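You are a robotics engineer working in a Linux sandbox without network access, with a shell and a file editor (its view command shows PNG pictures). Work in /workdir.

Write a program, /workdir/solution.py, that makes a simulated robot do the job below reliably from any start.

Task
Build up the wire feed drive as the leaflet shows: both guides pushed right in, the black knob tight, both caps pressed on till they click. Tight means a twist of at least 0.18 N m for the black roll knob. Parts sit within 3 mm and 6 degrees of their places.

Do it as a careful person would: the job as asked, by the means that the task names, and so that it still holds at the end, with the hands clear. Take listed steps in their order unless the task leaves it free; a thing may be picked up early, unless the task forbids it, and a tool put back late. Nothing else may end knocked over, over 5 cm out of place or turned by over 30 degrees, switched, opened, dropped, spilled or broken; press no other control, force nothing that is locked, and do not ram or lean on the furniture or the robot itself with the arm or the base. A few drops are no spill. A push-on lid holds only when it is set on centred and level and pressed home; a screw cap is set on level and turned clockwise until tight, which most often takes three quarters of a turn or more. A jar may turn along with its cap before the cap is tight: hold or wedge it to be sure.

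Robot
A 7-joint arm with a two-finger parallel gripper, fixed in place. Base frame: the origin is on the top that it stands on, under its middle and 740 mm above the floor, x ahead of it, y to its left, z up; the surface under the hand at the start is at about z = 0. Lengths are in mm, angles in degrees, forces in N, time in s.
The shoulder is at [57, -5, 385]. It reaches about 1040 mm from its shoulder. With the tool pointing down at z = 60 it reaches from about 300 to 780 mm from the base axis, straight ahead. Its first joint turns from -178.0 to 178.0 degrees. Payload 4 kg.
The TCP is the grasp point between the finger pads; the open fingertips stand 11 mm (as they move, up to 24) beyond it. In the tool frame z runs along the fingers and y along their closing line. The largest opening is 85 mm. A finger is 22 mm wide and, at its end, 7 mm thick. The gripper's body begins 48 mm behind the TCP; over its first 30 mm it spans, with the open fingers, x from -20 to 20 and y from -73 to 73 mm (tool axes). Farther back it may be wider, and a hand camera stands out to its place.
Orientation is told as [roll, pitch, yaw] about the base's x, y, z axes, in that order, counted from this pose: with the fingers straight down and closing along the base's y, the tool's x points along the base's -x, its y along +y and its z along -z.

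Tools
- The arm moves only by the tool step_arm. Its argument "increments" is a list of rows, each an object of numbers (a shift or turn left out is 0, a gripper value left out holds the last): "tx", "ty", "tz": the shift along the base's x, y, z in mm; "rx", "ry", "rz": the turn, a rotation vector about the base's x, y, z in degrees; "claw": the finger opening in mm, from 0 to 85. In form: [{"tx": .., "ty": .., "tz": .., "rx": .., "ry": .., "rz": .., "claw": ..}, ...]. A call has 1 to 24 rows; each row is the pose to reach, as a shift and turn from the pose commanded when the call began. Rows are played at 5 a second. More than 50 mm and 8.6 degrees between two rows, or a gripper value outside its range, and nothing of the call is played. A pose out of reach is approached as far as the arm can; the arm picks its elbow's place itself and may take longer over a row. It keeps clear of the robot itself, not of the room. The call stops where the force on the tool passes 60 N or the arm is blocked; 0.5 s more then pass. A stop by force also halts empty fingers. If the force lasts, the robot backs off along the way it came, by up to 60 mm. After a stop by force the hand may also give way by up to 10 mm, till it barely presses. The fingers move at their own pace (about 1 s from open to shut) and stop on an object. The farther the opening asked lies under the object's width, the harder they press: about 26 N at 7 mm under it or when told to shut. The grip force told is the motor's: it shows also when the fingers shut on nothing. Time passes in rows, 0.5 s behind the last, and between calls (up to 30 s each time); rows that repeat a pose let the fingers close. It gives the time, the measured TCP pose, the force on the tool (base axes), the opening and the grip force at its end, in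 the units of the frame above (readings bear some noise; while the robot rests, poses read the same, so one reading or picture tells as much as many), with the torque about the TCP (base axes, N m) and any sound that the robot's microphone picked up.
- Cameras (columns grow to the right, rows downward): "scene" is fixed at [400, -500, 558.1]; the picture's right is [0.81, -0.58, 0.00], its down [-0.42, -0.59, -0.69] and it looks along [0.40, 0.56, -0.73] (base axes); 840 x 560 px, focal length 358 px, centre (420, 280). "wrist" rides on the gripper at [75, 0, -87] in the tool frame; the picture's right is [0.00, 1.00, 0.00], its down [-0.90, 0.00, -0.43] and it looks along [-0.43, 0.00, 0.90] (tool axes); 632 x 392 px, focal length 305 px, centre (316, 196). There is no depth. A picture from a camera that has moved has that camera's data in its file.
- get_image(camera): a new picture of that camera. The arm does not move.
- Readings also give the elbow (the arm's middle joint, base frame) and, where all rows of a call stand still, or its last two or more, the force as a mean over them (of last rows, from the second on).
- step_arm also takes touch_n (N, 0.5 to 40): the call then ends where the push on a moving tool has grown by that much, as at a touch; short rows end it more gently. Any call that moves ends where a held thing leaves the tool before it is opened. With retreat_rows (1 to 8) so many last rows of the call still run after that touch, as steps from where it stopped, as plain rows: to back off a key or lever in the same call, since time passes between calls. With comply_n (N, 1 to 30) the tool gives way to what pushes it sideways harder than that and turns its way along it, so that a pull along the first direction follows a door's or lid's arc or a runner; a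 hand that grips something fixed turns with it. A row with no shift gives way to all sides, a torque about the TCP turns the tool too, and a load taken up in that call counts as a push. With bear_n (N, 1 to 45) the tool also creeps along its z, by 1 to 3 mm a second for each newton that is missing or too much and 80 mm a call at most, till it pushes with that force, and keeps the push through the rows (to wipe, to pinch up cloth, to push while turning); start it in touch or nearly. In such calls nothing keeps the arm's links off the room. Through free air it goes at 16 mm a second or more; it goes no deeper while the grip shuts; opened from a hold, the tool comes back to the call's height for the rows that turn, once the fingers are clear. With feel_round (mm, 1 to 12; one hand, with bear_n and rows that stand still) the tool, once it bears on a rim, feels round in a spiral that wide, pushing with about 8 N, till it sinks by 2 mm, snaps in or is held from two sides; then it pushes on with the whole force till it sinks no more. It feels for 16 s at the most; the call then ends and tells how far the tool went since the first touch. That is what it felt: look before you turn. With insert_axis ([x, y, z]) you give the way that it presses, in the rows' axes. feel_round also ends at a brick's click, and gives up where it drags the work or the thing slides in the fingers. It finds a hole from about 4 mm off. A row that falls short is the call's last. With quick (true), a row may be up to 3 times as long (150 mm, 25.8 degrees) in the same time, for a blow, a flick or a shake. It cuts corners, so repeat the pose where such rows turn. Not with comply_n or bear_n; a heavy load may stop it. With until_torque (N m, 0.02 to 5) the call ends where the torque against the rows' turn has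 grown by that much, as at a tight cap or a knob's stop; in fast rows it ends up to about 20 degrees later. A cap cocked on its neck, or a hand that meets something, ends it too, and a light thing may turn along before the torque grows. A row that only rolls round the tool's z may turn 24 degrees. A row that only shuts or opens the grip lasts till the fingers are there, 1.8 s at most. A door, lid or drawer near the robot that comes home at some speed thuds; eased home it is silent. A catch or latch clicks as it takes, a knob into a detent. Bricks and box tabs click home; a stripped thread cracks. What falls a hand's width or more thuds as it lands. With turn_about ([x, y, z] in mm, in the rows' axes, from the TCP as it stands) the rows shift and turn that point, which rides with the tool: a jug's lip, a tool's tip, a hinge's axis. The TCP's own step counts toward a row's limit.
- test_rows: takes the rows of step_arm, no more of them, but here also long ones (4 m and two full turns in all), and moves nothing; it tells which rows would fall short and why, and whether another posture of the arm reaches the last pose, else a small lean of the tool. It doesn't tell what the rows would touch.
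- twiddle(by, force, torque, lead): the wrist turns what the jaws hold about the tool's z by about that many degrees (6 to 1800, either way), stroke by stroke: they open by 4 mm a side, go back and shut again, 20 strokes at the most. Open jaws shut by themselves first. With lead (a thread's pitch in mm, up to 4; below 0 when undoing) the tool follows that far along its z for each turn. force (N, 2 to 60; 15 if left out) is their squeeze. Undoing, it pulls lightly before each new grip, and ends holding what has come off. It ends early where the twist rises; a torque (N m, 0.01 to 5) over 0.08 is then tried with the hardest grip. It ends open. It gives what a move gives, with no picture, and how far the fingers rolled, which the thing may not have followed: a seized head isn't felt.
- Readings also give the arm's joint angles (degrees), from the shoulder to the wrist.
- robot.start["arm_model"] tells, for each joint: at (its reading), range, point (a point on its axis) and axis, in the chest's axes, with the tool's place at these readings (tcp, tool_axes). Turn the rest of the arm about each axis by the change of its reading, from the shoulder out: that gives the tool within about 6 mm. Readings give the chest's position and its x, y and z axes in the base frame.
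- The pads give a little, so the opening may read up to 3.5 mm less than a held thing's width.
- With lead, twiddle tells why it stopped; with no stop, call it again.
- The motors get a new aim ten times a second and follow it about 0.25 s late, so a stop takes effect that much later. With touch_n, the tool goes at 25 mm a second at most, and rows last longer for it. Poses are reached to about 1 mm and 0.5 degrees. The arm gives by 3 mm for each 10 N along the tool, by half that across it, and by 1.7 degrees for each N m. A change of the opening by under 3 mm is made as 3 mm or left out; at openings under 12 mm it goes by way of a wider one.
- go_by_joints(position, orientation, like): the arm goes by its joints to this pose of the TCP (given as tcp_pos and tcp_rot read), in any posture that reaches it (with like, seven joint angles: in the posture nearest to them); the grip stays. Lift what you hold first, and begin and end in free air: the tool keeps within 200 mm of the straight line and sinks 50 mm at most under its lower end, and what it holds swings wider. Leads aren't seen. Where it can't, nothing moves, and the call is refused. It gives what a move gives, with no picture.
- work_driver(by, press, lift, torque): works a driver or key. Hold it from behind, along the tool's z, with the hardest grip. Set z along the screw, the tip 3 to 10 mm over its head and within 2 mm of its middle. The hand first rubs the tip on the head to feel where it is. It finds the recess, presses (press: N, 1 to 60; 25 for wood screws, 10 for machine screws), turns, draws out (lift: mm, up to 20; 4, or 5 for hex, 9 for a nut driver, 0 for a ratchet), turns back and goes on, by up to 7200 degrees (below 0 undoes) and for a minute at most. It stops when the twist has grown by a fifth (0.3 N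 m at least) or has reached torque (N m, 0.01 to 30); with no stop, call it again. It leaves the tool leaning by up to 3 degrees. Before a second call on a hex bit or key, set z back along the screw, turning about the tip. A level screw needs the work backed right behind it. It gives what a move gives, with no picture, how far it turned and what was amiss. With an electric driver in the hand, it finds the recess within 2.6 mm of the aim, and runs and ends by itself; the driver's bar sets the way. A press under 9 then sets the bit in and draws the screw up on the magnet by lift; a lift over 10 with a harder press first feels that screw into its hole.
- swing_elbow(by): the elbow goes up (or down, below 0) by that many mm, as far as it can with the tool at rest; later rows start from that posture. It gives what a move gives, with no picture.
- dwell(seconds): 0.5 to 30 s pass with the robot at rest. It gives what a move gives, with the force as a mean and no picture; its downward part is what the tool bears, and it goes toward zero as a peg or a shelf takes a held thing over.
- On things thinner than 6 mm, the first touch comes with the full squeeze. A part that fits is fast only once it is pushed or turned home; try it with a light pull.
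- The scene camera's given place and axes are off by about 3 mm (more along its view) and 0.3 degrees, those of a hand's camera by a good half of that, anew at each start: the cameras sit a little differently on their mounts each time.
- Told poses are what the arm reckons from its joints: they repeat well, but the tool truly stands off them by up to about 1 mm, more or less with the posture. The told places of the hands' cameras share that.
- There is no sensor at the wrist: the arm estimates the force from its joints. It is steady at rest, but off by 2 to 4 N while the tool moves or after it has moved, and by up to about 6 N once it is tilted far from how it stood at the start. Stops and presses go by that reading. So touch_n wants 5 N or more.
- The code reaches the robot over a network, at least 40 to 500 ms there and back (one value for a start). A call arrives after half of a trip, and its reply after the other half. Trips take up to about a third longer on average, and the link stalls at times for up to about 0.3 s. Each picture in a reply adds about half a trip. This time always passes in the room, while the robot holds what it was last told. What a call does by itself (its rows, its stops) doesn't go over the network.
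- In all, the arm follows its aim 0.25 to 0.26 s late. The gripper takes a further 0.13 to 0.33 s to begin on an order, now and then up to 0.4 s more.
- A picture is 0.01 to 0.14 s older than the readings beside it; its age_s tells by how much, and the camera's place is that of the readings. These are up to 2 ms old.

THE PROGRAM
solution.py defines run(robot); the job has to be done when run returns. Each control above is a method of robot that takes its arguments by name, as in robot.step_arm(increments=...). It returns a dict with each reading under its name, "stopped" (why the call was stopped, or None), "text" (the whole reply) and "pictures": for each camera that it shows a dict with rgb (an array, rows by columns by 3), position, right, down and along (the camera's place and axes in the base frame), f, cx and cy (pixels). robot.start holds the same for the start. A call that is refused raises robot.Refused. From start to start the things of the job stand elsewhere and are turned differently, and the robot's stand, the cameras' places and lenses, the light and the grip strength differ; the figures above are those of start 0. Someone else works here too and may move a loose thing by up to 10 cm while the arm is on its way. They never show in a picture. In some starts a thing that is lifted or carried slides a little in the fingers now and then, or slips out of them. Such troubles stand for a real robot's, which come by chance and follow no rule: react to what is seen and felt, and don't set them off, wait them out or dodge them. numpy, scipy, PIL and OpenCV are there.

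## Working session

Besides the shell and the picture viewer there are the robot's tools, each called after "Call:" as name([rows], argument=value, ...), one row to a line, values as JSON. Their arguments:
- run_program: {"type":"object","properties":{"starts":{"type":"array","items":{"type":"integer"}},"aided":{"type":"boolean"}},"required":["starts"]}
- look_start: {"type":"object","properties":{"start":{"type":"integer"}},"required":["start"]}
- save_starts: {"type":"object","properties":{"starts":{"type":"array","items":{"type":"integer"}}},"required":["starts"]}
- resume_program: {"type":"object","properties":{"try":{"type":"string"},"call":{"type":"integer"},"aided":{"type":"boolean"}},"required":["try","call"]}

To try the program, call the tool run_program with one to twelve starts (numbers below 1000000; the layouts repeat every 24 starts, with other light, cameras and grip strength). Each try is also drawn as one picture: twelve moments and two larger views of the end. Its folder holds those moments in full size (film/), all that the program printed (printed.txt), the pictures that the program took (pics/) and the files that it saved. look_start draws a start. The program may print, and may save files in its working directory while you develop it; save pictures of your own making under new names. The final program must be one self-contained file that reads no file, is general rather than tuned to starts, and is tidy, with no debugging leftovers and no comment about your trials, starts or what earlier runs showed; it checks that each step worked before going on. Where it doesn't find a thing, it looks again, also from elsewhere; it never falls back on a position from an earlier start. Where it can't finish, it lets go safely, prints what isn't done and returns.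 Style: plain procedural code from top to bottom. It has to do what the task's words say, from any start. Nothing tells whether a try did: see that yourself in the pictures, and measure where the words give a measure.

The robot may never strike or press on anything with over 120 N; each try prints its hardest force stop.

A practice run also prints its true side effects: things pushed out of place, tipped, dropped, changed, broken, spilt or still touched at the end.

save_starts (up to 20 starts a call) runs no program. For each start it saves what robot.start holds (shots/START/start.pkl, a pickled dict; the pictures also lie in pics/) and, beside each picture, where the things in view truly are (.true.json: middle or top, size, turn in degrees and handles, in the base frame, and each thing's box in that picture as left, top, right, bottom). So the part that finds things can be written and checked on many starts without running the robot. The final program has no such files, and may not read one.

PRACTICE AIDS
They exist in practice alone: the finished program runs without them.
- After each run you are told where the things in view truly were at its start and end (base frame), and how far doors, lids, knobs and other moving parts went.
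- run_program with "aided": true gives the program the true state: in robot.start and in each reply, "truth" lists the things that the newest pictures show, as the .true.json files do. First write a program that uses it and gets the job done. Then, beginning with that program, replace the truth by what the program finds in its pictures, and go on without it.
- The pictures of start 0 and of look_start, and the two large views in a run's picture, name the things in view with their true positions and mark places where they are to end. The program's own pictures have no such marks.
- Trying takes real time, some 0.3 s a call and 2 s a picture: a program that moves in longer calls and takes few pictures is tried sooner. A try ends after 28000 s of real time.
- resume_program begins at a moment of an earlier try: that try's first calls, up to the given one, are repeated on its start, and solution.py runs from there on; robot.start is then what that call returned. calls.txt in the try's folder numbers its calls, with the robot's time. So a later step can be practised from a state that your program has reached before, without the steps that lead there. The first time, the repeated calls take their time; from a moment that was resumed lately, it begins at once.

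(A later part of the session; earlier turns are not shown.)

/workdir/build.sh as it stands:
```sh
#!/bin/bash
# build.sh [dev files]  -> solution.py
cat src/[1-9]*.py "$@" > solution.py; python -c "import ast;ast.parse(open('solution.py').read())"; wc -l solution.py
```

```bash
cd /workdir && cat dev/log.py && cat dev/stage.py && cat dev/rec.sh && cat dev/mkresume.py && ls runs | tail -20
```

```text
# ---- dev logging
import pickle, time, os
np.set_printoptions(suppress=True, linewidth=200)
SHORT={'square-bored drive roll':'drive roll','pressure arm':'pressure arm','pressure roller':'pressure roller','blue inlet guide':'blue guide','brass outlet guide':'brass guide','orange-knobbed tensioner':'tensioner','black roll knob':'black knob','red pivot cap':'red cap','yellow axle cap':'yellow cap'}
_L=open('log.txt','w'); _N=[0]; _T={}; _W={}
def log(*a):
    _L.write(' '.join(str(x) for x in a)+'\n'); _L.flush()
_print=print
def print(*a): _print(*a); log('!!!!',*a)
def _loc(p): return place(inv(job.housing),p).round(1).tolist() if job.housing is not None else np.round(p,1).tolist()
def _state():
    r=job.reply
    return f"t{r['clock']} H{_loc(job.tool[:3,3])} F{r['force']} w{r['grip_width']} {r.get('heard') or ''} {str(r.get('stopped') or '').replace('the force on the tool changed by as much as was asked','TOUCH')[:70]}"
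def _harvest(r):
    for t in r.get('truth') or []:
        if t['name'] in SHORT: _T[SHORT[t['name']]]=t
    return r
def _true(n):
    t=_T.get(n)
    return '' if t is None else f"TRUE {_loc(np.array(t['centre'],float))} tool{place(inv(job.tool),t['centre']).round(1).tolist()} yaw{wrap(t['yaw']-heading(job.housing)):.0f} tilt{t['tilt']}"
def look():
    _T.clear(); r=_harvest(job.robot.get_image(camera="wrist")); pic=r['pictures']['wrist']; _N[0]+=1
    pickle.dump(dict(pic=pic,truth=r.get('truth'),tool=job.tool,opening=job.opening,housing=job.housing,parts=dict(job.parts),held=job.held,in_hand=getattr(job,'in_hand',None),correction=job.correction,offset=job.offset,camera=job.camera,placed=list(job.placed),arm_turn=job.arm_turn,leaflets=job.leaflets),open('p%03d.pkl'%_N[0],'wb'))
    log('  look p%03d'%_N[0],_state())
    for n in list(_W):
        if n in _T: log('  DROPPED',n,'from',_W.pop(n),_true(n))
    v=study(pic,job.tool,job.opening); v.n=_N[0]; return v
_note=note
def note(r):
    n=job.held
    if 'strokes' in r: log('    twiddle',r['fingers rolled'],r['strokes'],r['moment'],str(r['stopped'])[:80])
    try: return _note(r)
    except RuntimeError:
        _W[n]=_loc(job.lost[n][-1]); raise
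_move=move
def move(pose,claw=None,step=40,rest=1,**o):
    try: return _move(pose,claw,step,rest,**o)
    finally:
        if o or step<10 or job.reply.get('stopped'): log('    move',o,'to',_loc(pose[:3,3]),_state())
def _fs(f): return f"seen{f.seen:.2f} edges{f.edges:.2f} col{f.colour:.2f} ap{f.apart:.2f}"
def _wrap(fn,show=None):
    def w(*a,**k):
        t=time.process_time(); r=fn(*a,**k)
        if show: show(r,*a,**k)
        return r
    return w
def _enter(fn):
    def w(*a,**k):
        log(fn.__name__.upper(),*[x if isinstance(x,str) else round(x,1) for x in a if isinstance(x,(str,float))],'t%.0f cpu%.0f'%(job.reply['clock'],time.process_time())); return fn(*a,**k)
    return w
for _f in 'find_housing survey search take set_down put_on_pin put_in_bore push_guide press_cap tighten_knob straighten_arm mount'.split(): globals()[_f]=_enter(globals()[_f])
calibrate=_wrap(calibrate,lambda r,v:log('  cal',r,job.correction[:3,3].round(2),job.housing[:2,3].round(2),round(heading(job.housing),2)))
align_frames=_wrap(align_frames,lambda r,v:log('  offset',job.offset[:3,3].round(2),job.camera[:3,3].round(2)))
find_leaflet=_wrap(find_leaflet,lambda r:log('  leaflets',[(_loc(l[:3,3]),round(heading(inv(job.housing)@l))) for l in job.leaflets[1:]],'parts',{n:_loc(p[:3,3])[:2] for n,p in job.parts.items()}))
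choose_grip=_wrap(choose_grip,lambda g,n,p,tiers=None:None if tiers else log('  grip',None if g is None else f"tier={g.tier} turn{g.turn} w{g.width} tilt{slant(p@g.pose@DOWN):.0f} room{g.room:.1f} open{g.opening}",'at',_loc(p[:3,3]),'slant%.0f'%slant(p)))
examine=_wrap(examine,lambda f,v,n,p,span:log('  examine',n,_fs(f),'moved',(inv(p)@f.pose)[:2,3].round(1),'%.0f'%heading(inv(p)@f.pose),_true(n)) if span==7 else None)
def _sg(r,v,n,rests,near=None):
    if len(rests)>1 or n in job.lost: log('  sightings',n,len(v),[(_loc(f.pose[:3,3]),round(slant(f.pose)),_fs(f)) for f in sorted(r,key=merit,reverse=True)[:3]],_true(n))
sightings=_wrap(sightings,_sg)
search=_wrap(search,lambda r,n:log('  FOUND',n,_loc(middle_of(n,r)),'slant%.0f'%slant(r),'p%03d'%_N[0]))
def _shelves(n,rests,_f=found_on_shelves):
    for t,p in _f(n,rests):
        log('  shelf',n,'%.2f'%t,_loc(middle_of(n,p)),'slant%.0f'%slant(p),_true(n)); yield t,p
found_on_shelves=_shelves
_F=[None]
sighted=_wrap(sighted,lambda r,n,v:log('  SIGHTED',n,_fs(_F[0]),'proud %.1f'%(99 if r is None else r),'yaw %.1f'%heading(inv(seat_of(n))@_F[0].pose),_true(n)))
_fit=fit
def fit(views,shapes,pose,leeway,frame=None,on_table=False):
    f=_F[0]=_fit(views,shapes,pose,leeway,frame,on_table)
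    import sys; who=sys._getframe(1).f_code.co_name
    if who=='check_grip':
        E=inv(frame)@f.pose@inv(pose)@frame; log('  INHAND',job.held,_fs(f),E[:3,3].round(2),turn_between(np.eye(4),E).round(1),_true(job.held))
    if who=='take_bearings':
        E=inv(pose)@f.pose; log('  bearings',len(shapes),_fs(f),E[:3,3].round(2),'turn %.2f'%(heading(E)+(job.arm_turn if len(shapes)>2 else 0)))
    return f
_swing=swing
def swing(joints,pose,halvings=2):
    q0=np.round(job.reply['joint angles']).astype(int).tolist()
    try: return _swing(joints,pose,halvings)
    except RuntimeError:
        log('    swing FAILED from',q0,'to',joints.round().astype(int).tolist(),_loc(pose[:3,3]),'at',np.round(job.reply['joint angles']).astype(int).tolist(),turn_between(job.tool,pose).round(1),_state()); raise
    finally:
        if job.held: log('    swing',np.round(job.reply['joint angles']).astype(int).tolist(),_state())
_mount=mount; _S=[0]
def _save():
    _S[0]+=1; d=dict(vars(job)); d.pop('robot'); d['reply']={k:v for k,v in d['reply'].items() if k not in ('pictures','truth')}
    d['survey']=[SimpleNamespace(mount=v.mount,focus=v.focus,middle=v.middle,hand=v.hand,colours={'mat':v.colours['mat']}) for v in job.survey]
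    import zlib; open('state%02d.z'%_S[0],'wb').write(zlib.compress(pickle.dumps(d))); log('STATE',_S[0],'t',job.reply['clock'])
def mount(name):
    _save(); _mount(name)
_run=run
def run(robot):
    try: _run(robot)
    finally: log('END t%.0f cpu%.0f'%(job.reply['clock'],time.process_time()))

# ---- practice only: each part is first left gently on the rack or the plate
_fetch=fetch; _staged=set(); _rng=np.random.default_rng(int(abs(hash(os.getcwd()))%100000+time.time()%1000))
def fetch(name):
    _fetch(name)
    if name in _staged or name not in _WHICH: return
    _staged.add(name)
    for _ in range(300):
        k=int(_rng.random()<_PLATE); h,xs,ys=SHELVES[k]
        P=job.housing@shift(_rng.uniform(*xs),_rng.uniform(*ys),h)@spin(z=_rng.uniform(0,360))@laid(name,np.eye(4))
        while clearance(place(P,part_points(name)))<0 or hand_clearance(P@inv(job.in_hand),round(job.opening)+10)<0.5: P=shift(z=1)@P
        T=P@inv(job.in_hand)
        if P[2,3]<h+_HIGH and posture(shift(z=45)@T,T) is not None: break
    else: return
    travel(shift(z=45)@T,T); move(T,step=4,touch_n=6); log('STAGED',name,_loc(P[:3,3]),round(heading(inv(job.housing)@P)))
    let_go(P,5); _W[name]=_loc(P[:3,3]); job.parts[name]=shift(z=30)@P; lose(name)
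    raise RuntimeError('staged, as if slipped')
_mountS=mount
_carry=carry_out
def carry_out(name,*a):
    ok=_carry(name,*a)
    log('RESULT',name,ok)
    return ok
_WHICH=list(SEATS); _PLATE=0.5; _HIGH=12
#!/bin/bash
for d in runs/$1*; do echo "== $d"; grep -E "STAGED|DROPPED|!!!!|RESULT.*False|FOUND|END" $d/log.txt | grep -v "staged, as" | sed 's/tool\[[^]]*\]//' | cut -c1-150 | uniq -c | cut -c5- | head -${2:-40}; done
# usage: mkresume.py run_dir state_no [extra dev files]
import sys,re,base64,subprocess
d,n=sys.argv[1],int(sys.argv[2]); t=float(re.search(r'STATE %d t (\S+)'%n,open(d+'/log.txt').read())[1])
calls=[l.split() for l in open(d+'/calls.txt') if l[0].isdigit()]
call=[c[0] for c in calls if abs(float(c[1])-t)<0.06 and 'get_image' not in c[3]][-1]
code='''
def _resume(robot):
    import zlib,base64
    vars(job).update(pickle.loads(zlib.decompress(base64.b64decode(%r))))
    job.robot=robot; vars(job).setdefault('failed_grips',[]); vars(job).setdefault('refusals',[])
def run(robot):
    _resume(robot)
    try:
        for name in list(SEATS)[len(job.placed):][:_COUNT]:
            if not carry_out(name,mount,name) and name not in job.placed: break
    finally: log('END t%%.0f'%%job.reply['clock'])
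_COUNT=9
'''%base64.b64encode(open(d+'/state%02d.z'%n,'rb').read())
open('dev/_resume.py','w').write(code)
subprocess.run(['./build.sh','dev/log.py','dev/_resume.py',*sys.argv[3:]]); print('resume',d,'call',call)
028_start48
028_start49
028_start50
028_start51
028_start52
028_start53
028_start54
028_start55
028_start56
028_start57
028_start58
028_start59
029_start49
029_start51
029_start52
029_start57
030_start49
030_start51
030_start52
030_start57
```

```bash
cd /workdir && ./build.sh dev/log.py
```

```text
1557 solution.py
```

Call:
run_program(starts=[60,61,62,63,64,65])

```text
start 60: the program ran to its end; ended at 882 s after 343 calls; force stops 0; side effects: none; picture: runs/031_start60/film.png
truly, at the start (base frame, mm): square-bored drive roll middle [373.0, 623.0, 6.0], turned 33.0 degrees; pressure arm middle [276.0, 517.0, 20.0], turned 0.0 degrees; pressure roller middle [191.0, 372.0, 6.0], turned 59.0 degrees; blue inlet guide middle [355.0, 163.0, 18.0], turned -180.0 degrees; brass outlet guide middle [295.0, 167.0, 18.0], turned 0.0 degrees; orange-knobbed tensioner middle [200.0, 647.0, 10.0], turned 151.0 degrees; black roll knob middle [139.0, 301.0, 12.0], turned 99.0 degrees; red pivot cap middle [243.0, 356.0, 8.0], turned 139.0 degrees; yellow axle cap middle [219.0, 182.0, 8.0], turned 50.0 degrees
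truly, at the end (base frame, mm): square-bored drive roll middle [324.0, 370.0, 78.0], turned 180.0 degrees; pressure arm middle [369.0, 362.0, 82.0], turned -90.0 degrees; pressure roller middle [360.0, 370.0, 78.0], turned 45.0 degrees; blue inlet guide middle [345.0, 416.0, 78.0], turned -86.0 degrees; brass outlet guide middle [345.0, 324.0, 78.0], turned 0.0 degrees; orange-knobbed tensioner middle [366.0, 298.0, 94.0], turned -90.0 degrees; black roll knob middle [324.0, 370.0, 96.0], turned -68.0 degrees; red pivot cap middle [377.0, 425.0, 95.0], turned 140.0 degrees; yellow axle cap middle [360.0, 370.0, 93.0], turned 65.0 degrees; feed drive leaflet middle [556.0, 402.0, 133.0], turned -92.0 degrees; red tray middle [300.0, -20.0, 12.0], turned -90.0 degrees
brass guide: it slipped out of the fingers
The wire feed drive is built up.

start 61: the program ran to its end; ended at 892 s after 352 calls; force stops 0; side effects: none; picture: runs/031_start61/film.png
truly, at the start (base frame, mm): square-bored drive roll middle [270.0, 530.0, 6.0], turned -166.0 degrees; pressure arm middle [189.0, 629.0, 20.0], turned 10.0 degrees; pressure roller middle [399.0, 153.0, 6.0], turned -162.0 degrees; blue inlet guide middle [355.0, 213.0, 18.0], turned -180.0 degrees; brass outlet guide middle [295.0, 217.0, 18.0], turned 0.0 degrees; orange-knobbed tensioner middle [375.0, 655.0, 10.0], turned 5.0 degrees; black roll knob middle [205.0, 543.0, 12.0], turned -37.0 degrees; red pivot cap middle [279.0, 413.0, 8.0], turned -123.0 degrees; yellow axle cap middle [254.0, 296.0, 8.0], turned -166.0 degrees; feed drive leaflet middle [537.0, 543.0, 133.0], turned -91.0 degrees; light switch rocker middle [686.0, 500.0, 453.0], turned to 7.0 degrees (shut -7.0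, open 7.0)
truly, at the end (base frame, mm): square-bored drive roll middle [325.0, 420.0, 78.0], turned 90.0 degrees; pressure arm middle [369.0, 411.0, 82.0], turned -90.0 degrees; pressure roller middle [360.0, 420.0, 78.0], turned -101.0 degrees; blue inlet guide middle [345.0, 466.0, 78.0], turned -74.0 degrees; brass outlet guide middle [345.0, 374.0, 78.0], turned 0.0 degrees; orange-knobbed tensioner middle [367.0, 348.0, 94.0], turned -90.0 degrees; black roll knob middle [325.0, 420.0, 96.0], turned -98.0 degrees; red pivot cap middle [377.0, 475.0, 95.0], turned -92.0 degrees; yellow axle cap middle [361.0, 420.0, 93.0], turned -167.0 degrees; feed drive leaflet middle [537.0, 543.0, 133.0], turned -91.0 degrees; red tray middle [300.0, 30.0, 12.0], turned -90.0 degrees; light switch rocker middle [686.0, 500.0, 453.0], turned to 7.0 degrees (shut -7.0, open 7.0); cream swirl ring middle [205.0, -10.0, 8.0], turned -90.0 degrees
truly, parts that move: light switch rocker turns from -7 (shut) to 7 (open) degrees: 7 at the start, 7 to 7 on the way, 7 at the end
brass guide: it slipped out of the fingers
The wire feed drive is built up.

start 62: the program ran to its end; ended at 5997 s after 1726 calls; force stops 0; side effects: none; picture: runs/031_start62/film.png
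truly, at the start (base frame, mm): square-bored drive roll middle [537.0, -62.0, 6.0], turned 172.0 degrees; pressure arm middle [634.0, 230.0, 20.0], turned 117.0 degrees; pressure roller middle [479.0, -134.0, 6.0], turned -22.0 degrees; blue inlet guide middle [331.0, -171.0, 18.0], turned 135.0 degrees; brass outlet guide middle [291.0, -126.0, 18.0], turned -45.0 degrees; orange-knobbed tensioner middle [332.0, 160.0, 10.0], turned 97.0 degrees; black roll knob middle [451.0, 94.0, 12.0], turned -1.0 degrees; red pivot cap middle [269.0, 18.0, 8.0], turned 61.0 degrees; yellow axle cap middle [354.0, 39.0, 8.0], turned -55.0 degrees; red tray middle [163.0, -262.0, 12.0], turned -135.0 degrees; feed drive leaflet middle [632.0, -180.0, 133.0], turned -135.0 degrees; torch leaflet middle [229.0, -540.0, 133.0], turned -135.0 degrees; cream swirl ring middle [67.0, -223.0, 8.0], turned -135.0 degrees; light switch rocker middle [768.0, -202.0, 453.0], turned to 7.0 degrees (shut -7.0, open 7.0)
truly, at the end (base frame, mm): square-bored drive roll middle [456.0, -3.0, 78.0], turned -44.0 degrees; pressure arm middle [481.0, -41.0, 82.0], turned -135.0 degrees; pressure roller middle [481.0, -29.0, 78.0], turned -7.0 degrees; blue inlet guide middle [503.0, 15.0, 78.0], turned -98.0 degrees; brass outlet guide middle [438.0, -50.0, 78.0], turned -45.0 degrees; orange-knobbed tensioner middle [332.0, 160.0, 10.0], turned 97.0 degrees; black roll knob middle [456.0, -3.0, 96.0], turned 5.0 degrees; red tray middle [163.0, -262.0, 12.0], turned -135.0 degrees; feed drive leaflet middle [632.0, -180.0, 133.0], turned -135.0 degrees; torch leaflet middle [229.0, -540.0, 133.0], turned -135.0 degrees; cream swirl ring middle [67.0, -223.0, 8.0], turned -135.0 degrees
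truly, parts that move: light switch rocker turns from -7 (shut) to 7 (open) degrees: 7 at the start, 7 to 7 on the way, 7 at the end; door lever turns from 0 (shut) to 40 (open) degrees: -0 at the start, -0 to -0 on the way, -0 at the end
drive roll: it slipped out of the fingers
drive roll: no grip on it suits its seat
brass guide: it slipped out of the fingers
red cap: the arm refused a move: it found no way there; nothing moved
yellow cap: it slipped out of the fingers
yellow cap: the fingers can't get at it
yellow cap: the fingers can't get at it
yellow cap: the fingers can't get at it
yellow cap: the fingers can't get at it
yellow cap: the fingers can't get at it
yellow cap: the fingers can't get at it
Not done: yellow cap, tensioner.

start 63: the program ran to its end; ended at 1019 s after 352 calls; force stops 0; side effects: none; picture: runs/031_start63/film.png
truly, at the start (base frame, mm): square-bored drive roll middle [511.0, -430.0, 6.0], turned 94.0 degrees; pressure arm middle [391.0, -112.0, 20.0], turned -20.0 degrees; pressure roller middle [280.0, -394.0, 6.0], turned -140.0 degrees; blue inlet guide middle [213.0, -355.0, 18.0], turned 90.0 degrees; brass outlet guide middle [217.0, -295.0, 18.0], turned -90.0 degrees; orange-knobbed tensioner middle [664.0, -336.0, 10.0], turned 115.0 degrees; black roll knob middle [417.0, -231.0, 12.0], turned -119.0 degrees; red pivot cap middle [332.0, -187.0, 8.0], turned -127.0 degrees; yellow axle cap middle [256.0, -241.0, 8.0], turned -85.0 degrees; feed drive leaflet middle [420.0, -574.0, 133.0], turned 180.0 degrees
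truly, at the end (base frame, mm): square-bored drive roll middle [420.0, -324.0, 78.0], turned 0.0 degrees; pressure arm middle [412.0, -369.0, 82.0], turned 180.0 degrees; pressure roller middle [421.0, -360.0, 78.0], turned -36.0 degrees; blue inlet guide middle [466.0, -345.0, 78.0], turned -155.0 degrees; brass outlet guide middle [374.0, -345.0, 78.0], turned 89.0 degrees; orange-knobbed tensioner middle [348.0, -366.0, 94.0], turned 180.0 degrees; black roll knob middle [420.0, -324.0, 96.0], turned -92.0 degrees; red pivot cap middle [475.0, -377.0, 95.0], turned -143.0 degrees; yellow axle cap middle [420.0, -360.0, 93.0], turned -85.0 degrees; feed drive leaflet middle [420.0, -574.0, 133.0], turned 180.0 degrees; red tray middle [30.0, -300.0, 12.0], turned 180.0 degrees; light switch rocker middle [500.0, -686.0, 453.0], turned to 7.0 degrees (shut -7.0, open 7.0); cream swirl ring middle [-10.0, -205.0, 8.0], turned -180.0 degrees
truly, parts that move: light switch rocker turns from -7 (shut) to 7 (open) degrees: 7 at the start, 7 to 7 on the way, 7 at the end; door lever turns from 0 (shut) to 40 (open) degrees: -0 at the start, -0 to -0 on the way, -0 at the end
The wire feed drive is built up.

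start 64: the program ran to its end; ended at 793 s after 303 calls; force stops 0; side effects: none; picture: runs/031_start64/film.png
truly, at the start (base frame, mm): square-bored drive roll middle [249.0, 341.0, 6.0], turned 39.0 degrees; pressure arm middle [210.0, 577.0, 20.0], turned 2.0 degrees; pressure roller middle [96.0, 347.0, 6.0], turned -85.0 degrees; blue inlet guide middle [355.0, 213.0, 18.0], turned -180.0 degrees; brass outlet guide middle [295.0, 217.0, 18.0], turned 0.0 degrees; orange-knobbed tensioner middle [383.0, 686.0, 10.0], turned -36.0 degrees; black roll knob middle [269.0, 413.0, 12.0], turned -32.0 degrees; red pivot cap middle [210.0, 259.0, 8.0], turned 167.0 degrees; yellow axle cap middle [121.0, 289.0, 8.0], turned -28.0 degrees; feed drive leaflet middle [558.0, 456.0, 133.0], turned -90.0 degrees
truly, at the end (base frame, mm): square-bored drive roll middle [325.0, 420.0, 78.0], turned 89.0 degrees; pressure arm middle [369.0, 412.0, 82.0], turned -90.0 degrees; pressure roller middle [360.0, 420.0, 78.0], turned -115.0 degrees; blue inlet guide middle [345.0, 466.0, 78.0], turned -101.0 degrees; brass outlet guide middle [345.0, 374.0, 78.0], turned 180.0 degrees; orange-knobbed tensioner middle [366.0, 348.0, 94.0], turned -90.0 degrees; black roll knob middle [324.0, 420.0, 96.0], turned -38.0 degrees; red pivot cap middle [377.0, 475.0, 95.0], turned -178.0 degrees; yellow axle cap middle [360.0, 420.0, 93.0], turned 32.0 degrees; feed drive leaflet middle [558.0, 456.0, 133.0], turned -90.0 degrees; red tray middle [300.0, 30.0, 12.0], turned -90.0 degrees; cream swirl ring middle [205.0, -10.0, 8.0], turned -90.0 degrees
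The wire feed drive is built up.

start 65: the program ran to its end; ended at 1047 s after 413 calls; force stops 0; side effects: none; picture: runs/031_start65/film.png
truly, at the start (base frame, mm): square-bored drive roll middle [191.0, 415.0, 6.0], turned -19.0 degrees; pressure arm middle [156.0, 706.0, 20.0], turned -25.0 degrees; pressure roller middle [347.0, 313.0, 6.0], turned -89.0 degrees; blue inlet guide middle [305.0, 263.0, 18.0], turned -180.0 degrees; brass outlet guide middle [245.0, 267.0, 18.0], turned 0.0 degrees; orange-knobbed tensioner middle [15.0, 496.0, 10.0], turned 158.0 degrees; black roll knob middle [173.0, 510.0, 12.0], turned -95.0 degrees; red pivot cap middle [149.0, 251.0, 8.0], turned 116.0 degrees; yellow axle cap middle [184.0, 346.0, 8.0], turned 144.0 degrees; feed drive leaflet middle [503.0, 433.0, 133.0], turned -93.0 degrees; light switch rocker middle [635.0, 550.0, 453.0], turned to 7.0 degrees (shut -7.0, open 7.0)
truly, at the end (base frame, mm): square-bored drive roll middle [274.0, 470.0, 78.0], turned 180.0 degrees; pressure arm middle [319.0, 462.0, 82.0], turned -90.0 degrees; pressure roller middle [310.0, 470.0, 78.0], turned -58.0 degrees; blue inlet guide middle [295.0, 516.0, 78.0], turned 2.0 degrees; brass outlet guide middle [295.0, 424.0, 78.0], turned 1.0 degrees; orange-knobbed tensioner middle [316.0, 398.0, 94.0], turned -90.0 degrees; black roll knob middle [274.0, 470.0, 96.0], turned 99.0 degrees; red pivot cap middle [327.0, 525.0, 95.0], turned -128.0 degrees; yellow axle cap middle [310.0, 470.0, 93.0], turned 145.0 degrees; feed drive leaflet middle [503.0, 433.0, 133.0], turned -93.0 degrees; red tray middle [250.0, 80.0, 12.0], turned -90.0 degrees; light switch rocker middle [635.0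, 550.0, 453.0], turned to 7.0 degrees (shut -7.0, open 7.0); cream swirl ring middle [155.0, 40.0, 8.0], turned -90.0 degrees
truly, parts that move: light switch rocker turns from -7 (shut) to 7 (open) degrees: 7 at the start, 7 to 7 on the way, 7 at the end
drive roll: it slipped out of the fingers
drive roll: it slipped out of the fingers
blue guide: it slipped out of the fingers
red cap: it slipped out of the fingers
The wire feed drive is built up.
```

```bash
cd /workdir && cp solution.py /tmp/sol_031.py && grep -vE "^    (move|swing) " runs/031_start62/log.txt | cut -c1-220 | sed -n 1,130p
```

```text
FIND_HOUSING t0 cpu0
  look p001 t5.4 H[364.1, -303.9, 344.8] F[0.3, -0.5, -1.8] w85.1  
  look p002 t11.2 H[-29.9, 0.1, 189.8] F[0.2, 0.1, -1.3] w85.1  
  look p003 t17.0 H[-0.0, -29.9, 189.8] F[0.9, 0.2, -0.5] w85.1  
  look p004 t23.0 H[29.8, -0.3, 150.1] F[0.8, -0.3, -1.1] w85.1  
  look p005 t28.6 H[0.3, 30.0, 149.8] F[0.6, -0.1, -1.0] w85.1  
  cal True [ 0.2  -2.53  2.8 ] [470.34 -18.29] -134.81
  offset [0.77 0.91 0.  ] [ 75.04  -0.01 -87.54]
SURVEY t29 cpu1
  look p006 t41.9 H[-130.0, 9.8, 218.8] F[0.6, -0.1, -1.4] w85.1  
  look p007 t49.0 H[130.4, 10.2, 218.3] F[1.0, 1.2, -1.9] w85.1  
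  look p008 t66.1 H[130.3, -99.8, 219.1] F[0.4, 0.2, -0.2] w85.1  
  look p009 t82.5 H[-170.2, -160.2, 218.2] F[0.8, -0.6, -1.7] w85.1  
  leaflets [([-4.0, 132.0, 0.0], 0)] parts {'tensioner': [-70.1, -190.8], 'pressure arm': [-264.9, -1.3], 'blue guide': [201.2, 9.8], 'brass guide': [208.9, -48.3], 'drive roll': [-16.7, 79.8], 'pressure roller': [75.4, 
STATE 1 t 82.5
MOUNT drive roll t82 cpu9
TAKE drive roll t82 cpu9
  grip tier=1 turn135 w40 tilt10 room13.1 open54 at [-16.7, 79.8, 0.0] slant0
  look p010 t111.9 H[-15.5, 96.8, 79.2] F[2.5, -1.4, -0.6] w54.4  
  examine drive roll seen1.00 edges0.89 col0.99 ap0.73 moved [1.2 0.3] -4 
SET_DOWN t120 cpu20
!!!! drive roll: it slipped out of the fingers
STATE 2 t 125.4
MOUNT drive roll t125 cpu21
SEARCH drive roll t125 cpu21
  look p011 t142.6 H[-139.7, -151.1, 158.6] F[0.0, -0.2, -2.2] w85.1  
  sightings drive roll 1 [([-145.6, -136.9, 19.8], 90, 'seen1.00 edges0.43 col0.70 ap1.00'), ([-164.1, -134.5, 19.8], 90, 'seen1.00 edges0.51 col0.61 ap0.96'), ([-254.8, -11.4, 19.8], 90, 'seen1.00 edges0.29 col0.75 ap0.
  look p012 t147.6 H[-150.0, -170.8, 117.5] F[0.6, 0.3, -1.0] w85.1  
  look p013 t151.2 H[-197.6, -152.6, 110.4] F[1.9, -0.2, 0.9] w85.1  
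  sightings drive roll 2 [([-147.7, -131.6, 19.8], 90, 'seen1.00 edges0.34 col0.62 ap1.00'), ([-159.2, -135.9, 19.8], 90, 'seen1.00 edges0.36 col0.60 ap0.97'), ([-154.4, -142.1, 19.8], 90, 'seen1.00 edges0.35 col0.60 ap1
  look p014 t156.9 H[-159.6, -161.2, 118.4] F[-0.4, 0.2, -1.9] w85.1  
  look p015 t160.4 H[-206.4, -141.6, 111.0] F[1.1, -0.3, -1.2] w85.1  
  sightings drive roll 2 [([-147.9, -131.6, 19.8], 90, 'seen1.00 edges0.36 col0.63 ap1.00'), ([-158.8, -137.7, 19.8], 90, 'seen1.00 edges0.36 col0.61 ap0.94'), ([-159.9, -135.9, 19.8], 90, 'seen1.00 edges0.33 col0.60 ap1
  look p016 t175.0 H[-140.3, -90.6, 198.4] F[0.9, -0.4, 0.6] w85.1  
  sightings drive roll 1 [([-146.2, -135.0, 19.8], 90, 'seen1.00 edges0.57 col0.76 ap1.00'), ([-162.5, -133.6, 19.8], 90, 'seen1.00 edges0.60 col0.69 ap1.00')] 
  look p017 t192.8 H[-150.5, -168.4, 118.2] F[0.1, -0.5, -2.1] w85.1  
  look p018 t196.4 H[-198.1, -150.5, 111.1] F[1.6, 0.0, 0.4] w85.1  
  sightings drive roll 2 [([-159.2, -135.9, 19.8], 90, 'seen1.00 edges0.37 col0.61 ap0.97'), ([-150.6, -128.4, 19.8], 90, 'seen1.00 edges0.35 col0.60 ap0.99'), ([-158.8, -136.9, 19.8], 90, 'seen1.00 edges0.35 col0.61 ap0
  look p019 t201.9 H[-157.7, -159.9, 118.9] F[1.3, 0.0, -1.6] w85.1  
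  look p020 t205.5 H[-205.2, -140.6, 110.7] F[0.4, -1.0, -0.8] w85.1  
  sightings drive roll 2 [([-159.5, -136.0, 19.8], 90, 'seen1.00 edges0.34 col0.61 ap1.00'), ([-144.5, -135.4, 19.8], 90, 'seen1.00 edges0.31 col0.62 ap1.00'), ([-158.8, -136.9, 19.8], 90, 'seen1.00 edges0.34 col0.62 ap0
  look p021 t226.3 H[204.6, 9.6, 102.3] F[0.9, 0.6, 1.4] w85.1  
  look p022 t236.8 H[191.8, 1.5, 104.3] F[1.1, 0.1, -2.2] w85.1  
  look p023 t248.6 H[4.7, -31.4, 160.7] F[0.5, 0.6, -1.1] w85.1  
  look p024 t253.9 H[-30.3, 7.8, 158.5] F[0.7, -0.1, 0.5] w85.1  
  look p025 t266.1 H[-130.6, 10.0, 219.2] F[0.5, -0.5, -1.6] w85.1  
  sightings drive roll 1 [([-160.8, -149.7, 19.8], 90, 'seen0.72 edges0.41 col0.76 ap0.96')] 
  look p026 t271.3 H[-155.4, -178.0, 118.7] F[0.8, -0.6, -1.7] w85.1  
  look p027 t274.9 H[-203.4, -160.6, 110.3] F[0.6, 0.7, 0.0] w85.1  
  sightings drive roll 2 [([-148.2, -131.6, 19.8], 90, 'seen1.00 edges0.43 col0.60 ap1.00'), ([-160.1, -135.7, 19.8], 90, 'seen1.00 edges0.37 col0.58 ap0.99'), ([-155.1, -141.4, 19.8], 90, 'seen1.00 edges0.32 col0.59 ap1
  look p028 t281.9 H[130.1, 10.1, 218.5] F[0.4, -0.9, -0.6] w85.1  
  sightings drive roll 1 [([85.2, 82.3, 19.8], 90, 'seen1.00 edges0.45 col0.75 ap0.70')] 
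  look p029 t299.1 H[130.4, -100.1, 218.5] F[1.2, 0.5, 1.1] w85.1  
  sightings drive roll 1 [] 
  look p030 t315.9 H[-169.7, -159.9, 219.0] F[0.1, -0.4, -2.2] w85.1  
  sightings drive roll 1 [([-145.7, -135.7, 19.8], 90, 'seen1.00 edges0.58 col0.72 ap1.00'), ([-258.1, -11.8, 19.8], 90, 'seen1.00 edges0.41 col0.87 ap0.85'), ([-56.2, -191.0, 19.8], 90, 'seen0.55 edges0.72 col0.83 ap0.7
  look p031 t321.0 H[-150.3, -169.6, 118.6] F[0.6, 0.8, 0.0] w85.1  
  look p032 t324.6 H[-197.6, -151.8, 110.4] F[3.3, -0.4, -0.8] w85.1  
  sightings drive roll 2 [([-159.2, -135.8, 19.8], 90, 'seen1.00 edges0.36 col0.61 ap0.98'), ([-150.8, -128.2, 19.8], 90, 'seen1.00 edges0.37 col0.59 ap0.99')] 
  look p033 t330.2 H[-157.9, -159.8, 118.9] F[-0.7, -0.6, -2.1] w85.1  
  look p034 t333.8 H[-204.7, -140.8, 111.0] F[1.9, -0.2, -1.1] w85.1  
  sightings drive roll 2 [([-147.6, -130.6, 19.8], 90, 'seen1.00 edges0.31 col0.65 ap0.99'), ([-159.1, -135.8, 19.8], 90, 'seen1.00 edges0.39 col0.62 ap0.96'), ([-158.9, -137.5, 19.8], 90, 'seen1.00 edges0.33 col0.61 ap0
  look p035 t339.3 H[-170.1, -310.6, 219.1] F[0.9, 0.5, -2.5] w85.1  
  sightings drive roll 1 [([-73.6, -91.4, 19.8], 90, 'seen0.67 edges0.40 col0.90 ap0.97'), ([-68.1, -83.8, 0.0], 0, 'seen0.73 edges0.29 col0.66 ap1.00')] 
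  look p036 t356.2 H[129.5, -249.5, 218.6] F[1.4, -0.3, 1.5] w85.1  
  sightings drive roll 1 [([-54.6, -194.4, 19.8], 90, 'seen0.84 edges0.61 col0.80 ap0.87'), ([-54.8, -207.6, 19.8], 90, 'seen0.62 edges0.59 col0.81 ap0.79')] 
  look p037 t360.2 H[270.8, -10.2, 217.9] F[1.2, -0.4, 0.7] w85.1  
  sightings drive roll 1 [([209.2, 146.3, 19.8], 90, 'seen0.65 edges0.56 col1.00 ap0.51'), ([192.5, 132.3, 19.8], 90, 'seen0.82 edges0.38 col1.00 ap0.57'), ([190.4, 146.9, 0.0], 0, 'seen0.77 edges0.29 col0.92 ap0.68')] 
  look p038 t378.6 H[0.3, -190.6, 218.1] F[0.5, 0.7, -1.2] w85.1  
  sightings drive roll 1 [] 
  look p039 t385.9 H[-309.6, -230.5, 218.6] F[0.0, 0.6, -3.0] w85.1  
  sightings drive roll 1 [([-302.7, -107.5, 19.8], 90, 'seen1.00 edges0.59 col0.99 ap0.61'), ([-291.4, -111.5, 19.8], 90, 'seen1.00 edges0.45 col0.99 ap0.60')] 
  look p040 t391.6 H[-300.4, 20.2, 218.5] F[1.3, 0.1, -1.7] w85.1  
  sightings drive roll 1 [([-275.1, -8.0, 19.8], 90, 'seen1.00 edges0.62 col1.00 ap0.75'), ([-308.3, -125.8, 19.8], 90, 'seen0.80 edges0.48 col0.96 ap0.82'), ([-264.4, -13.6, 19.8], 90, 'seen1.00 edges0.53 col1.00 ap0.70
  look p041 t398.3 H[-0.3, 40.2, 218.7] F[1.2, 1.2, -2.2] w85.1  
  sightings drive roll 1 [([64.1, 85.3, 19.8], 90, 'seen1.00 edges0.49 col0.76 ap0.79'), ([-293.2, -57.7, 0.0], 0, 'seen0.82 edges0.36 col0.83 ap0.75')] 
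  look p042 t405.1 H[239.9, 79.7, 218.5] F[1.1, 0.0, -0.9] w85.1  
  sightings drive roll 1 [([191.4, 131.7, 19.8], 90, 'seen1.00 edges0.51 col1.00 ap0.54'), ([90.5, 86.1, 19.8], 90, 'seen1.00 edges0.44 col0.68 ap1.00'), ([208.9, 151.9, 19.8], 90, 'seen1.00 edges0.50 col1.00 ap0.43')] 
  FOUND drive roll [-153.0, -135.3, 19.8] slant90 p042
TAKE drive roll t405 cpu88
  grip tier=1 turn270 w40 tilt43 room40.8 open54 at [-148.2, -131.6, 19.8] slant90
  look p043 t421.0 H[-197.1, -170.1, 70.6] F[2.0, 0.8, 0.5] w54.4  
  examine drive roll seen1.00 edges0.28 col0.51 ap1.00 moved [-1.8  0. ] 0 
SEARCH drive roll t421 cpu89
  look p044 t426.6 H[-148.0, -161.8, 158.6] F[0.0, -0.7, -1.0] w85.1  
  sightings drive roll 1 [([-145.4, -134.9, 19.8], 90, 'seen1.00 edges0.47 col0.76 ap1.00'), ([-162.1, -132.9, 19.8], 90, 'seen1.00 edges0.56 col0.68 ap0.97')] 
  look p045 t431.8 H[-150.5, -168.8, 118.1] F[0.1, 0.1, -1.8] w85.1  
  look p046 t435.3 H[-197.1, -150.2, 110.7] F[2.0, 0.3, 0.1] w85.1  
  sightings drive roll 2 [([-159.4, -135.5, 19.8], 90, 'seen1.00 edges0.36 col0.60 ap0.96'), ([-151.7, -127.7, 19.8], 90, 'seen1.00 edges0.34 col0.61 ap0.92'), ([-160.7, -135.3, 19.8], 90, 'seen1.00 edges0.32 col0.58 ap0
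  look p047 t441.2 H[-157.4, -159.6, 118.4] F[0.5, -0.4, -2.2] w85.1  
  look p048 t444.8 H[-204.8, -140.0, 111.3] F[1.9, 0.2, 1.1] w85.1  
  sightings drive roll 2 [([-159.0, -136.9, 19.8], 90, 'seen1.00 edges0.36 col0.62 ap0.96'), ([-150.9, -128.3, 19.8], 90, 'seen1.00 edges0.34 col0.60 ap1.00'), ([-160.0, -135.6, 19.8], 90, 'seen1.00 edges0.33 col0.60 ap1
  look p049 t459.8 H[-148.4, -101.5, 198.8] F[1.1, 0.0, 0.5] w85.1  
  sightings drive roll 1 [([-145.4, -134.0, 19.8], 90, 'seen1.00 edges0.42 col0.73 ap1.00'), ([-162.1, -132.6, 19.8], 90, 'seen1.00 edges0.48 col0.68 ap1.00')] 
  look p050 t477.4 H[-150.2, -168.1, 118.5] F[0.5, 0.6, -0.9] w85.1  
  look p051 t481.0 H[-198.0, -149.2, 110.5] F[0.3, 0.3, 0.8] w85.1  
  sightings drive roll 2 [([-157.0, -139.0, 19.8], 90, 'seen1.00 edges0.41 col0.64 ap1.00'), ([-147.6, -131.7, 19.8], 90, 'seen1.00 edges0.37 col0.63 ap1.00'), ([-151.2, -128.1, 19.8], 90, 'seen1.00 edges0.34 col0.61 ap0
  look p052 t486.6 H[-157.8, -159.0, 118.7] F[1.2, -0.4, -1.3] w85.1  
  look p053 t490.2 H[-204.8, -140.3, 110.6] F[2.0, -0.7, 0.0] w85.1  
  sightings drive roll 2 [([-157.1, -138.9, 19.8], 90, 'seen1.00 edges0.36 col0.63 ap1.00'), ([-147.6, -131.6, 19.8], 90, 'seen1.00 edges0.34 col0.63 ap1.00'), ([-158.8, -135.6, 19.8], 90, 'seen1.00 edges0.39 col0.61 ap0
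  look p054 t511.0 H[204.5, 10.0, 101.9] F[1.5, -0.1, 0.8] w85.1  
  look p055 t521.5 H[191.9, 1.2, 104.1] F[0.3, -1.1, -0.8] w85.1  
  look p056 t534.4 H[4.5, -30.6, 160.6] F[-1.5, -0.8, -2.1] w85.1  
  look p057 t539.8 H[-29.9, 7.6, 158.5] F[2.2, -0.3, 0.6] w85.1  
  look p058 t552.5 H[-129.8, 9.5, 218.5] F[-0.1, 0.0, -1.8] w85.1  
  sightings drive roll 1 [([-165.9, -151.1, 19.8], 90, 'seen0.69 edges0.51 col0.66 ap0.88'), ([-252.5, -1.0, 19.8], 90, 'seen0.73 edges0.43 col0.65 ap0.96')] 
  look p059 t557.9 H[-161.0, -178.6, 118.5] F[-0.1, -0.8, -0.9] w85.1  
  look p060 t561.4 H[-208.3, -161.3, 110.0] F[1.1, 0.6, -0.5] w85.1  
  sightings drive roll 2 [([-156.9, -138.9, 19.8], 90, 'seen1.00 edges0.44 col0.60 ap1.00'), ([-147.7, -131.5, 19.8], 90, 'seen1.00 edges0.41 col0.60 ap1.00'), ([-144.8, -135.2, 19.8], 90, 'seen1.00 edges0.39 col0.59 ap1
  look p061 t568.8 H[129.9, 9.8, 218.6] F[1.0, -0.8, -1.0] w85.1  
  sightings drive roll 1 [([86.5, 89.8, 19.8], 90, 'seen1.00 edges0.51 col0.74 ap0.65'), ([84.9, 82.7, 19.8], 90, 'seen1.00 edges0.45 col0.75 ap0.68'), ([189.2, 132.3, 19.8], 90, 'seen1.00 edges0.36 col0.98 ap0.50')] 
  look p062 t586.0 H[130.1, -99.6, 219.3] F[1.2, -1.0, 0.7] w85.1  
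  sightings drive roll 1 [] 
  look p063 t602.9 H[-170.2, -159.7, 219.1] F[0.3, 0.0, -0.7] w85.1  
  sightings drive roll 1 [([-144.1, -137.0, 19.8], 90, 'seen1.00 edges0.61 col0.71 ap1.00'), ([-257.9, -11.7, 19.8], 90, 'seen1.00 edges0.41 col0.87 ap0.85'), ([-56.1, -190.9, 19.8], 90, 'seen0.51 edges0.77 col0.86 ap0.7
  look p064 t608.1 H[-149.0, -171.8, 118.1] F[0.5, -0.4, -0.9] w85.1  
  look p065 t611.8 H[-195.7, -152.8, 110.6] F[0.8, -0.4, -0.1] w85.1  
  sightings drive roll 2 [([-159.2, -135.7, 19.8], 90, 'seen1.00 edges0.36 col0.61 ap0.96'), ([-150.9, -128.1, 19.8], 90, 'seen1.00 edges0.35 col0.59 ap0.98')] 
  look p066 t617.3 H[-157.5, -159.8, 118.3] F[0.8, 0.1, -0.8] w85.1  
  look p067 t620.9 H[-204.9, -140.5, 110.7] F[1.6, -0.1, -0.1] w85.1  
  sightings drive roll 2 [([-147.8, -131.5, 19.8], 90, 'seen1.00 edges0.36 col0.64 ap1.00'), ([-159.1, -135.9, 19.8], 90, 'seen1.00 edges0.40 col0.63 ap0.98'), ([-159.0, -136.7, 19.8], 90, 'seen1.00 edges0.37 col0.62 ap0
  look p068 t626.5 H[-169.8, -310.3, 219.0] F[1.3, -0.3, -0.7] w85.1  
  sightings drive roll 1 [([-73.9, -92.1, 19.8], 90, 'seen0.67 edges0.40 col0.91 ap0.99')] 
  look p069 t643.3 H[129.9, -249.8, 218.2] F[-0.2, 0.6, 0.6] w85.1  
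  sightings drive roll 1 [([-54.9, -207.5, 19.8], 90, 'seen0.74 edges0.54 col0.70 ap0.76')] 
  look p070 t647.9 H[270.4, -9.2, 218.1] F[0.4, 0.5, 0.7] w85.1  
  sightings drive roll 1 [([198.0, 144.7, 19.8], 90, 'seen0.66 edges0.62 col1.00 ap0.56'), ([192.3, 132.9, 19.8], 90, 'seen0.76 edges0.43 col1.00 ap0.58'), ([209.1, 146.8, 19.8], 90, 'seen0.61 edges0.56 col1.00 ap0.54')]
  look p071 t666.5 H[-0.1, -189.7, 218.7] F[0.7, -0.7, -2.3] w85.1  
  sightings drive roll 1 [] 
  look p072 t673.5 H[-310.4, -230.7, 218.5] F[-0.9, 0.0, -1.2] w85.1  
```

View /workdir/runs/031_start62/film.png

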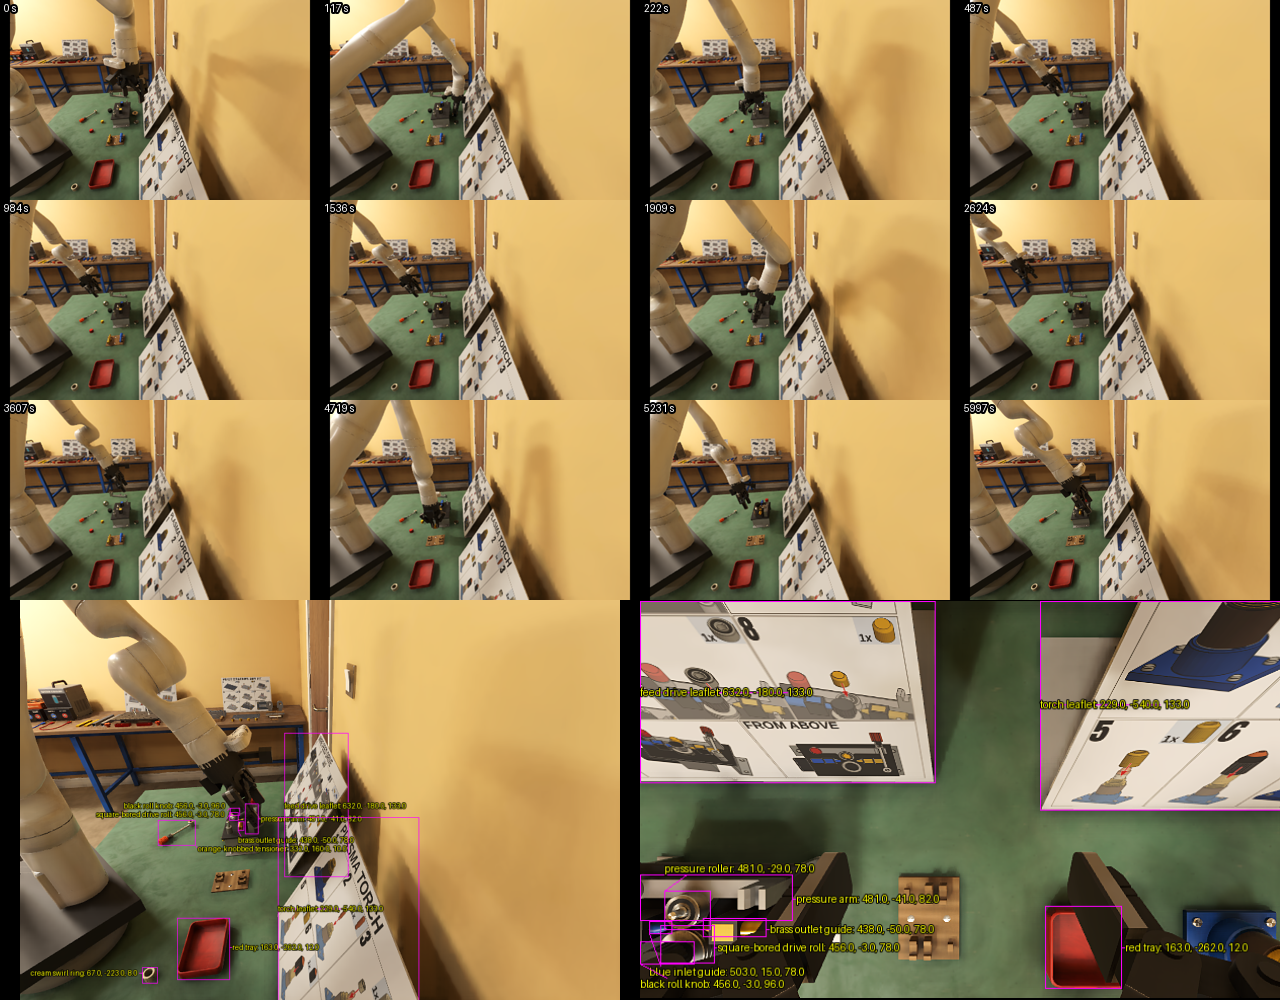

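```bash
cd /workdir && cat pk.py | head -30; grep -nE "!!!!|FOUND|STATE|MOUNT" runs/031_start62/log.txt | cut -c1-160 | tail -60; python pk.py 2 1 /tmp/a.png runs/031_start62/p011.pkl runs/031_start62/p012.pkl runs/031_start62/p013.pkl runs/031_start62/p043.pkl
```

```text
import sys,pickle,numpy as np
from PIL import Image
def load(f): return pickle.load(open(f,'rb'))
if __name__=='__main__':
    cols=int(sys.argv[1]);sc=float(sys.argv[2]);out=sys.argv[3]
    ims=[Image.fromarray(load(f)['pic']['rgb']) for f in sys.argv[4:]]
    ims=[i.resize((int(i.width*sc),int(i.height*sc)),Image.LANCZOS) for i in ims]
    w,h=ims[0].size
    M=Image.new('RGB',(w*cols,h*((len(ims)+cols-1)//cols)))
    for k,i in enumerate(ims): M.paste(i,((k%cols)*w,(k//cols)*h))
    M.save(out)
365:  FOUND drive roll [-152.4, -135.1, 19.8] slant90 p199
421:  FOUND drive roll [-152.6, -135.2, 19.8] slant90 p230
477:  FOUND drive roll [-154.7, -131.8, 19.8] slant90 p261
536:  FOUND drive roll [-152.8, -135.4, 19.8] slant90 p294
541:!!!! drive roll: no grip on it suits its seat
542:STATE 3 t 2713.6
543:MOUNT drive roll t2714 cpu701
595:  FOUND drive roll [-152.4, -135.0, 19.8] slant90 p325
651:  FOUND drive roll [-152.3, -135.1, 19.8] slant90 p356
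707:  FOUND drive roll [-149.7, -138.6, 19.8] slant90 p387
763:  FOUND drive roll [-155.0, -131.5, 19.8] slant90 p418
819:  FOUND drive roll [-152.1, -135.5, 19.8] slant90 p449
856:STATE 4 t 4285.3
857:MOUNT black knob t4285 cpu1158
887:STATE 5 t 4580.6
888:MOUNT blue guide t4581 cpu1162
927:STATE 6 t 4644.7
928:MOUNT brass guide t4645 cpu1165
935:!!!! brass guide: it slipped out of the fingers
936:STATE 7 t 4671.0
937:MOUNT brass guide t4671 cpu1165
944:  FOUND brass guide [231.1, -49.2, 18.2] slant0 p467
983:STATE 8 t 4761.5
984:MOUNT pressure arm t4762 cpu1168
1005:STATE 9 t 4800.4
1006:MOUNT red cap t4800 cpu1170
1023:!!!! red cap: the arm refused a move: it found no way there; nothing moved
1024:STATE 10 t 4895.4
1025:MOUNT red cap t4895 cpu1211
1035:  FOUND red cap [-19.9, -155.1, 9.5] slant0 p478
1072:STATE 11 t 4984.6
1073:MOUNT pressure roller t4985 cpu1218
1095:STATE 12 t 5014.3
1096:MOUNT yellow cap t5014 cpu1221
1105:!!!! yellow cap: it slipped out of the fingers
1106:STATE 13 t 5031.8
1107:MOUNT yellow cap t5032 cpu1223
1115:  FOUND yellow cap [23.0, -66.5, 8.6] slant90 p490
1118:!!!! yellow cap: the fingers can't get at it
1119:STATE 14 t 5056.3
1120:MOUNT yellow cap t5056 cpu1229
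1128:  FOUND yellow cap [22.9, -66.5, 8.6] slant90 p493
1131:!!!! yellow cap: the fingers can't get at it
1132:STATE 15 t 5072.7
1133:MOUNT yellow cap t5073 cpu1236
1204:  FOUND yellow cap [22.6, -66.2, 8.6] slant90 p535
1207:!!!! yellow cap: the fingers can't get at it
1208:STATE 16 t 5303.8
1209:MOUNT yellow cap t5304 cpu1267
1280:  FOUND yellow cap [22.7, -66.4, 8.6] slant90 p577
1283:!!!! yellow cap: the fingers can't get at it
1284:STATE 17 t 5531.4
1285:MOUNT yellow cap t5531 cpu1299
1356:  FOUND yellow cap [23.2, -66.5, 8.6] slant90 p619
1359:!!!! yellow cap: the fingers can't get at it
1360:STATE 18 t 5760.0
1361:MOUNT yellow cap t5760 cpu1331
1432:  FOUND yellow cap [22.7, -66.5, 8.6] slant90 p661
1435:!!!! yellow cap: the fingers can't get at it
1436:!!!! Not done: yellow cap, tensioner.
```

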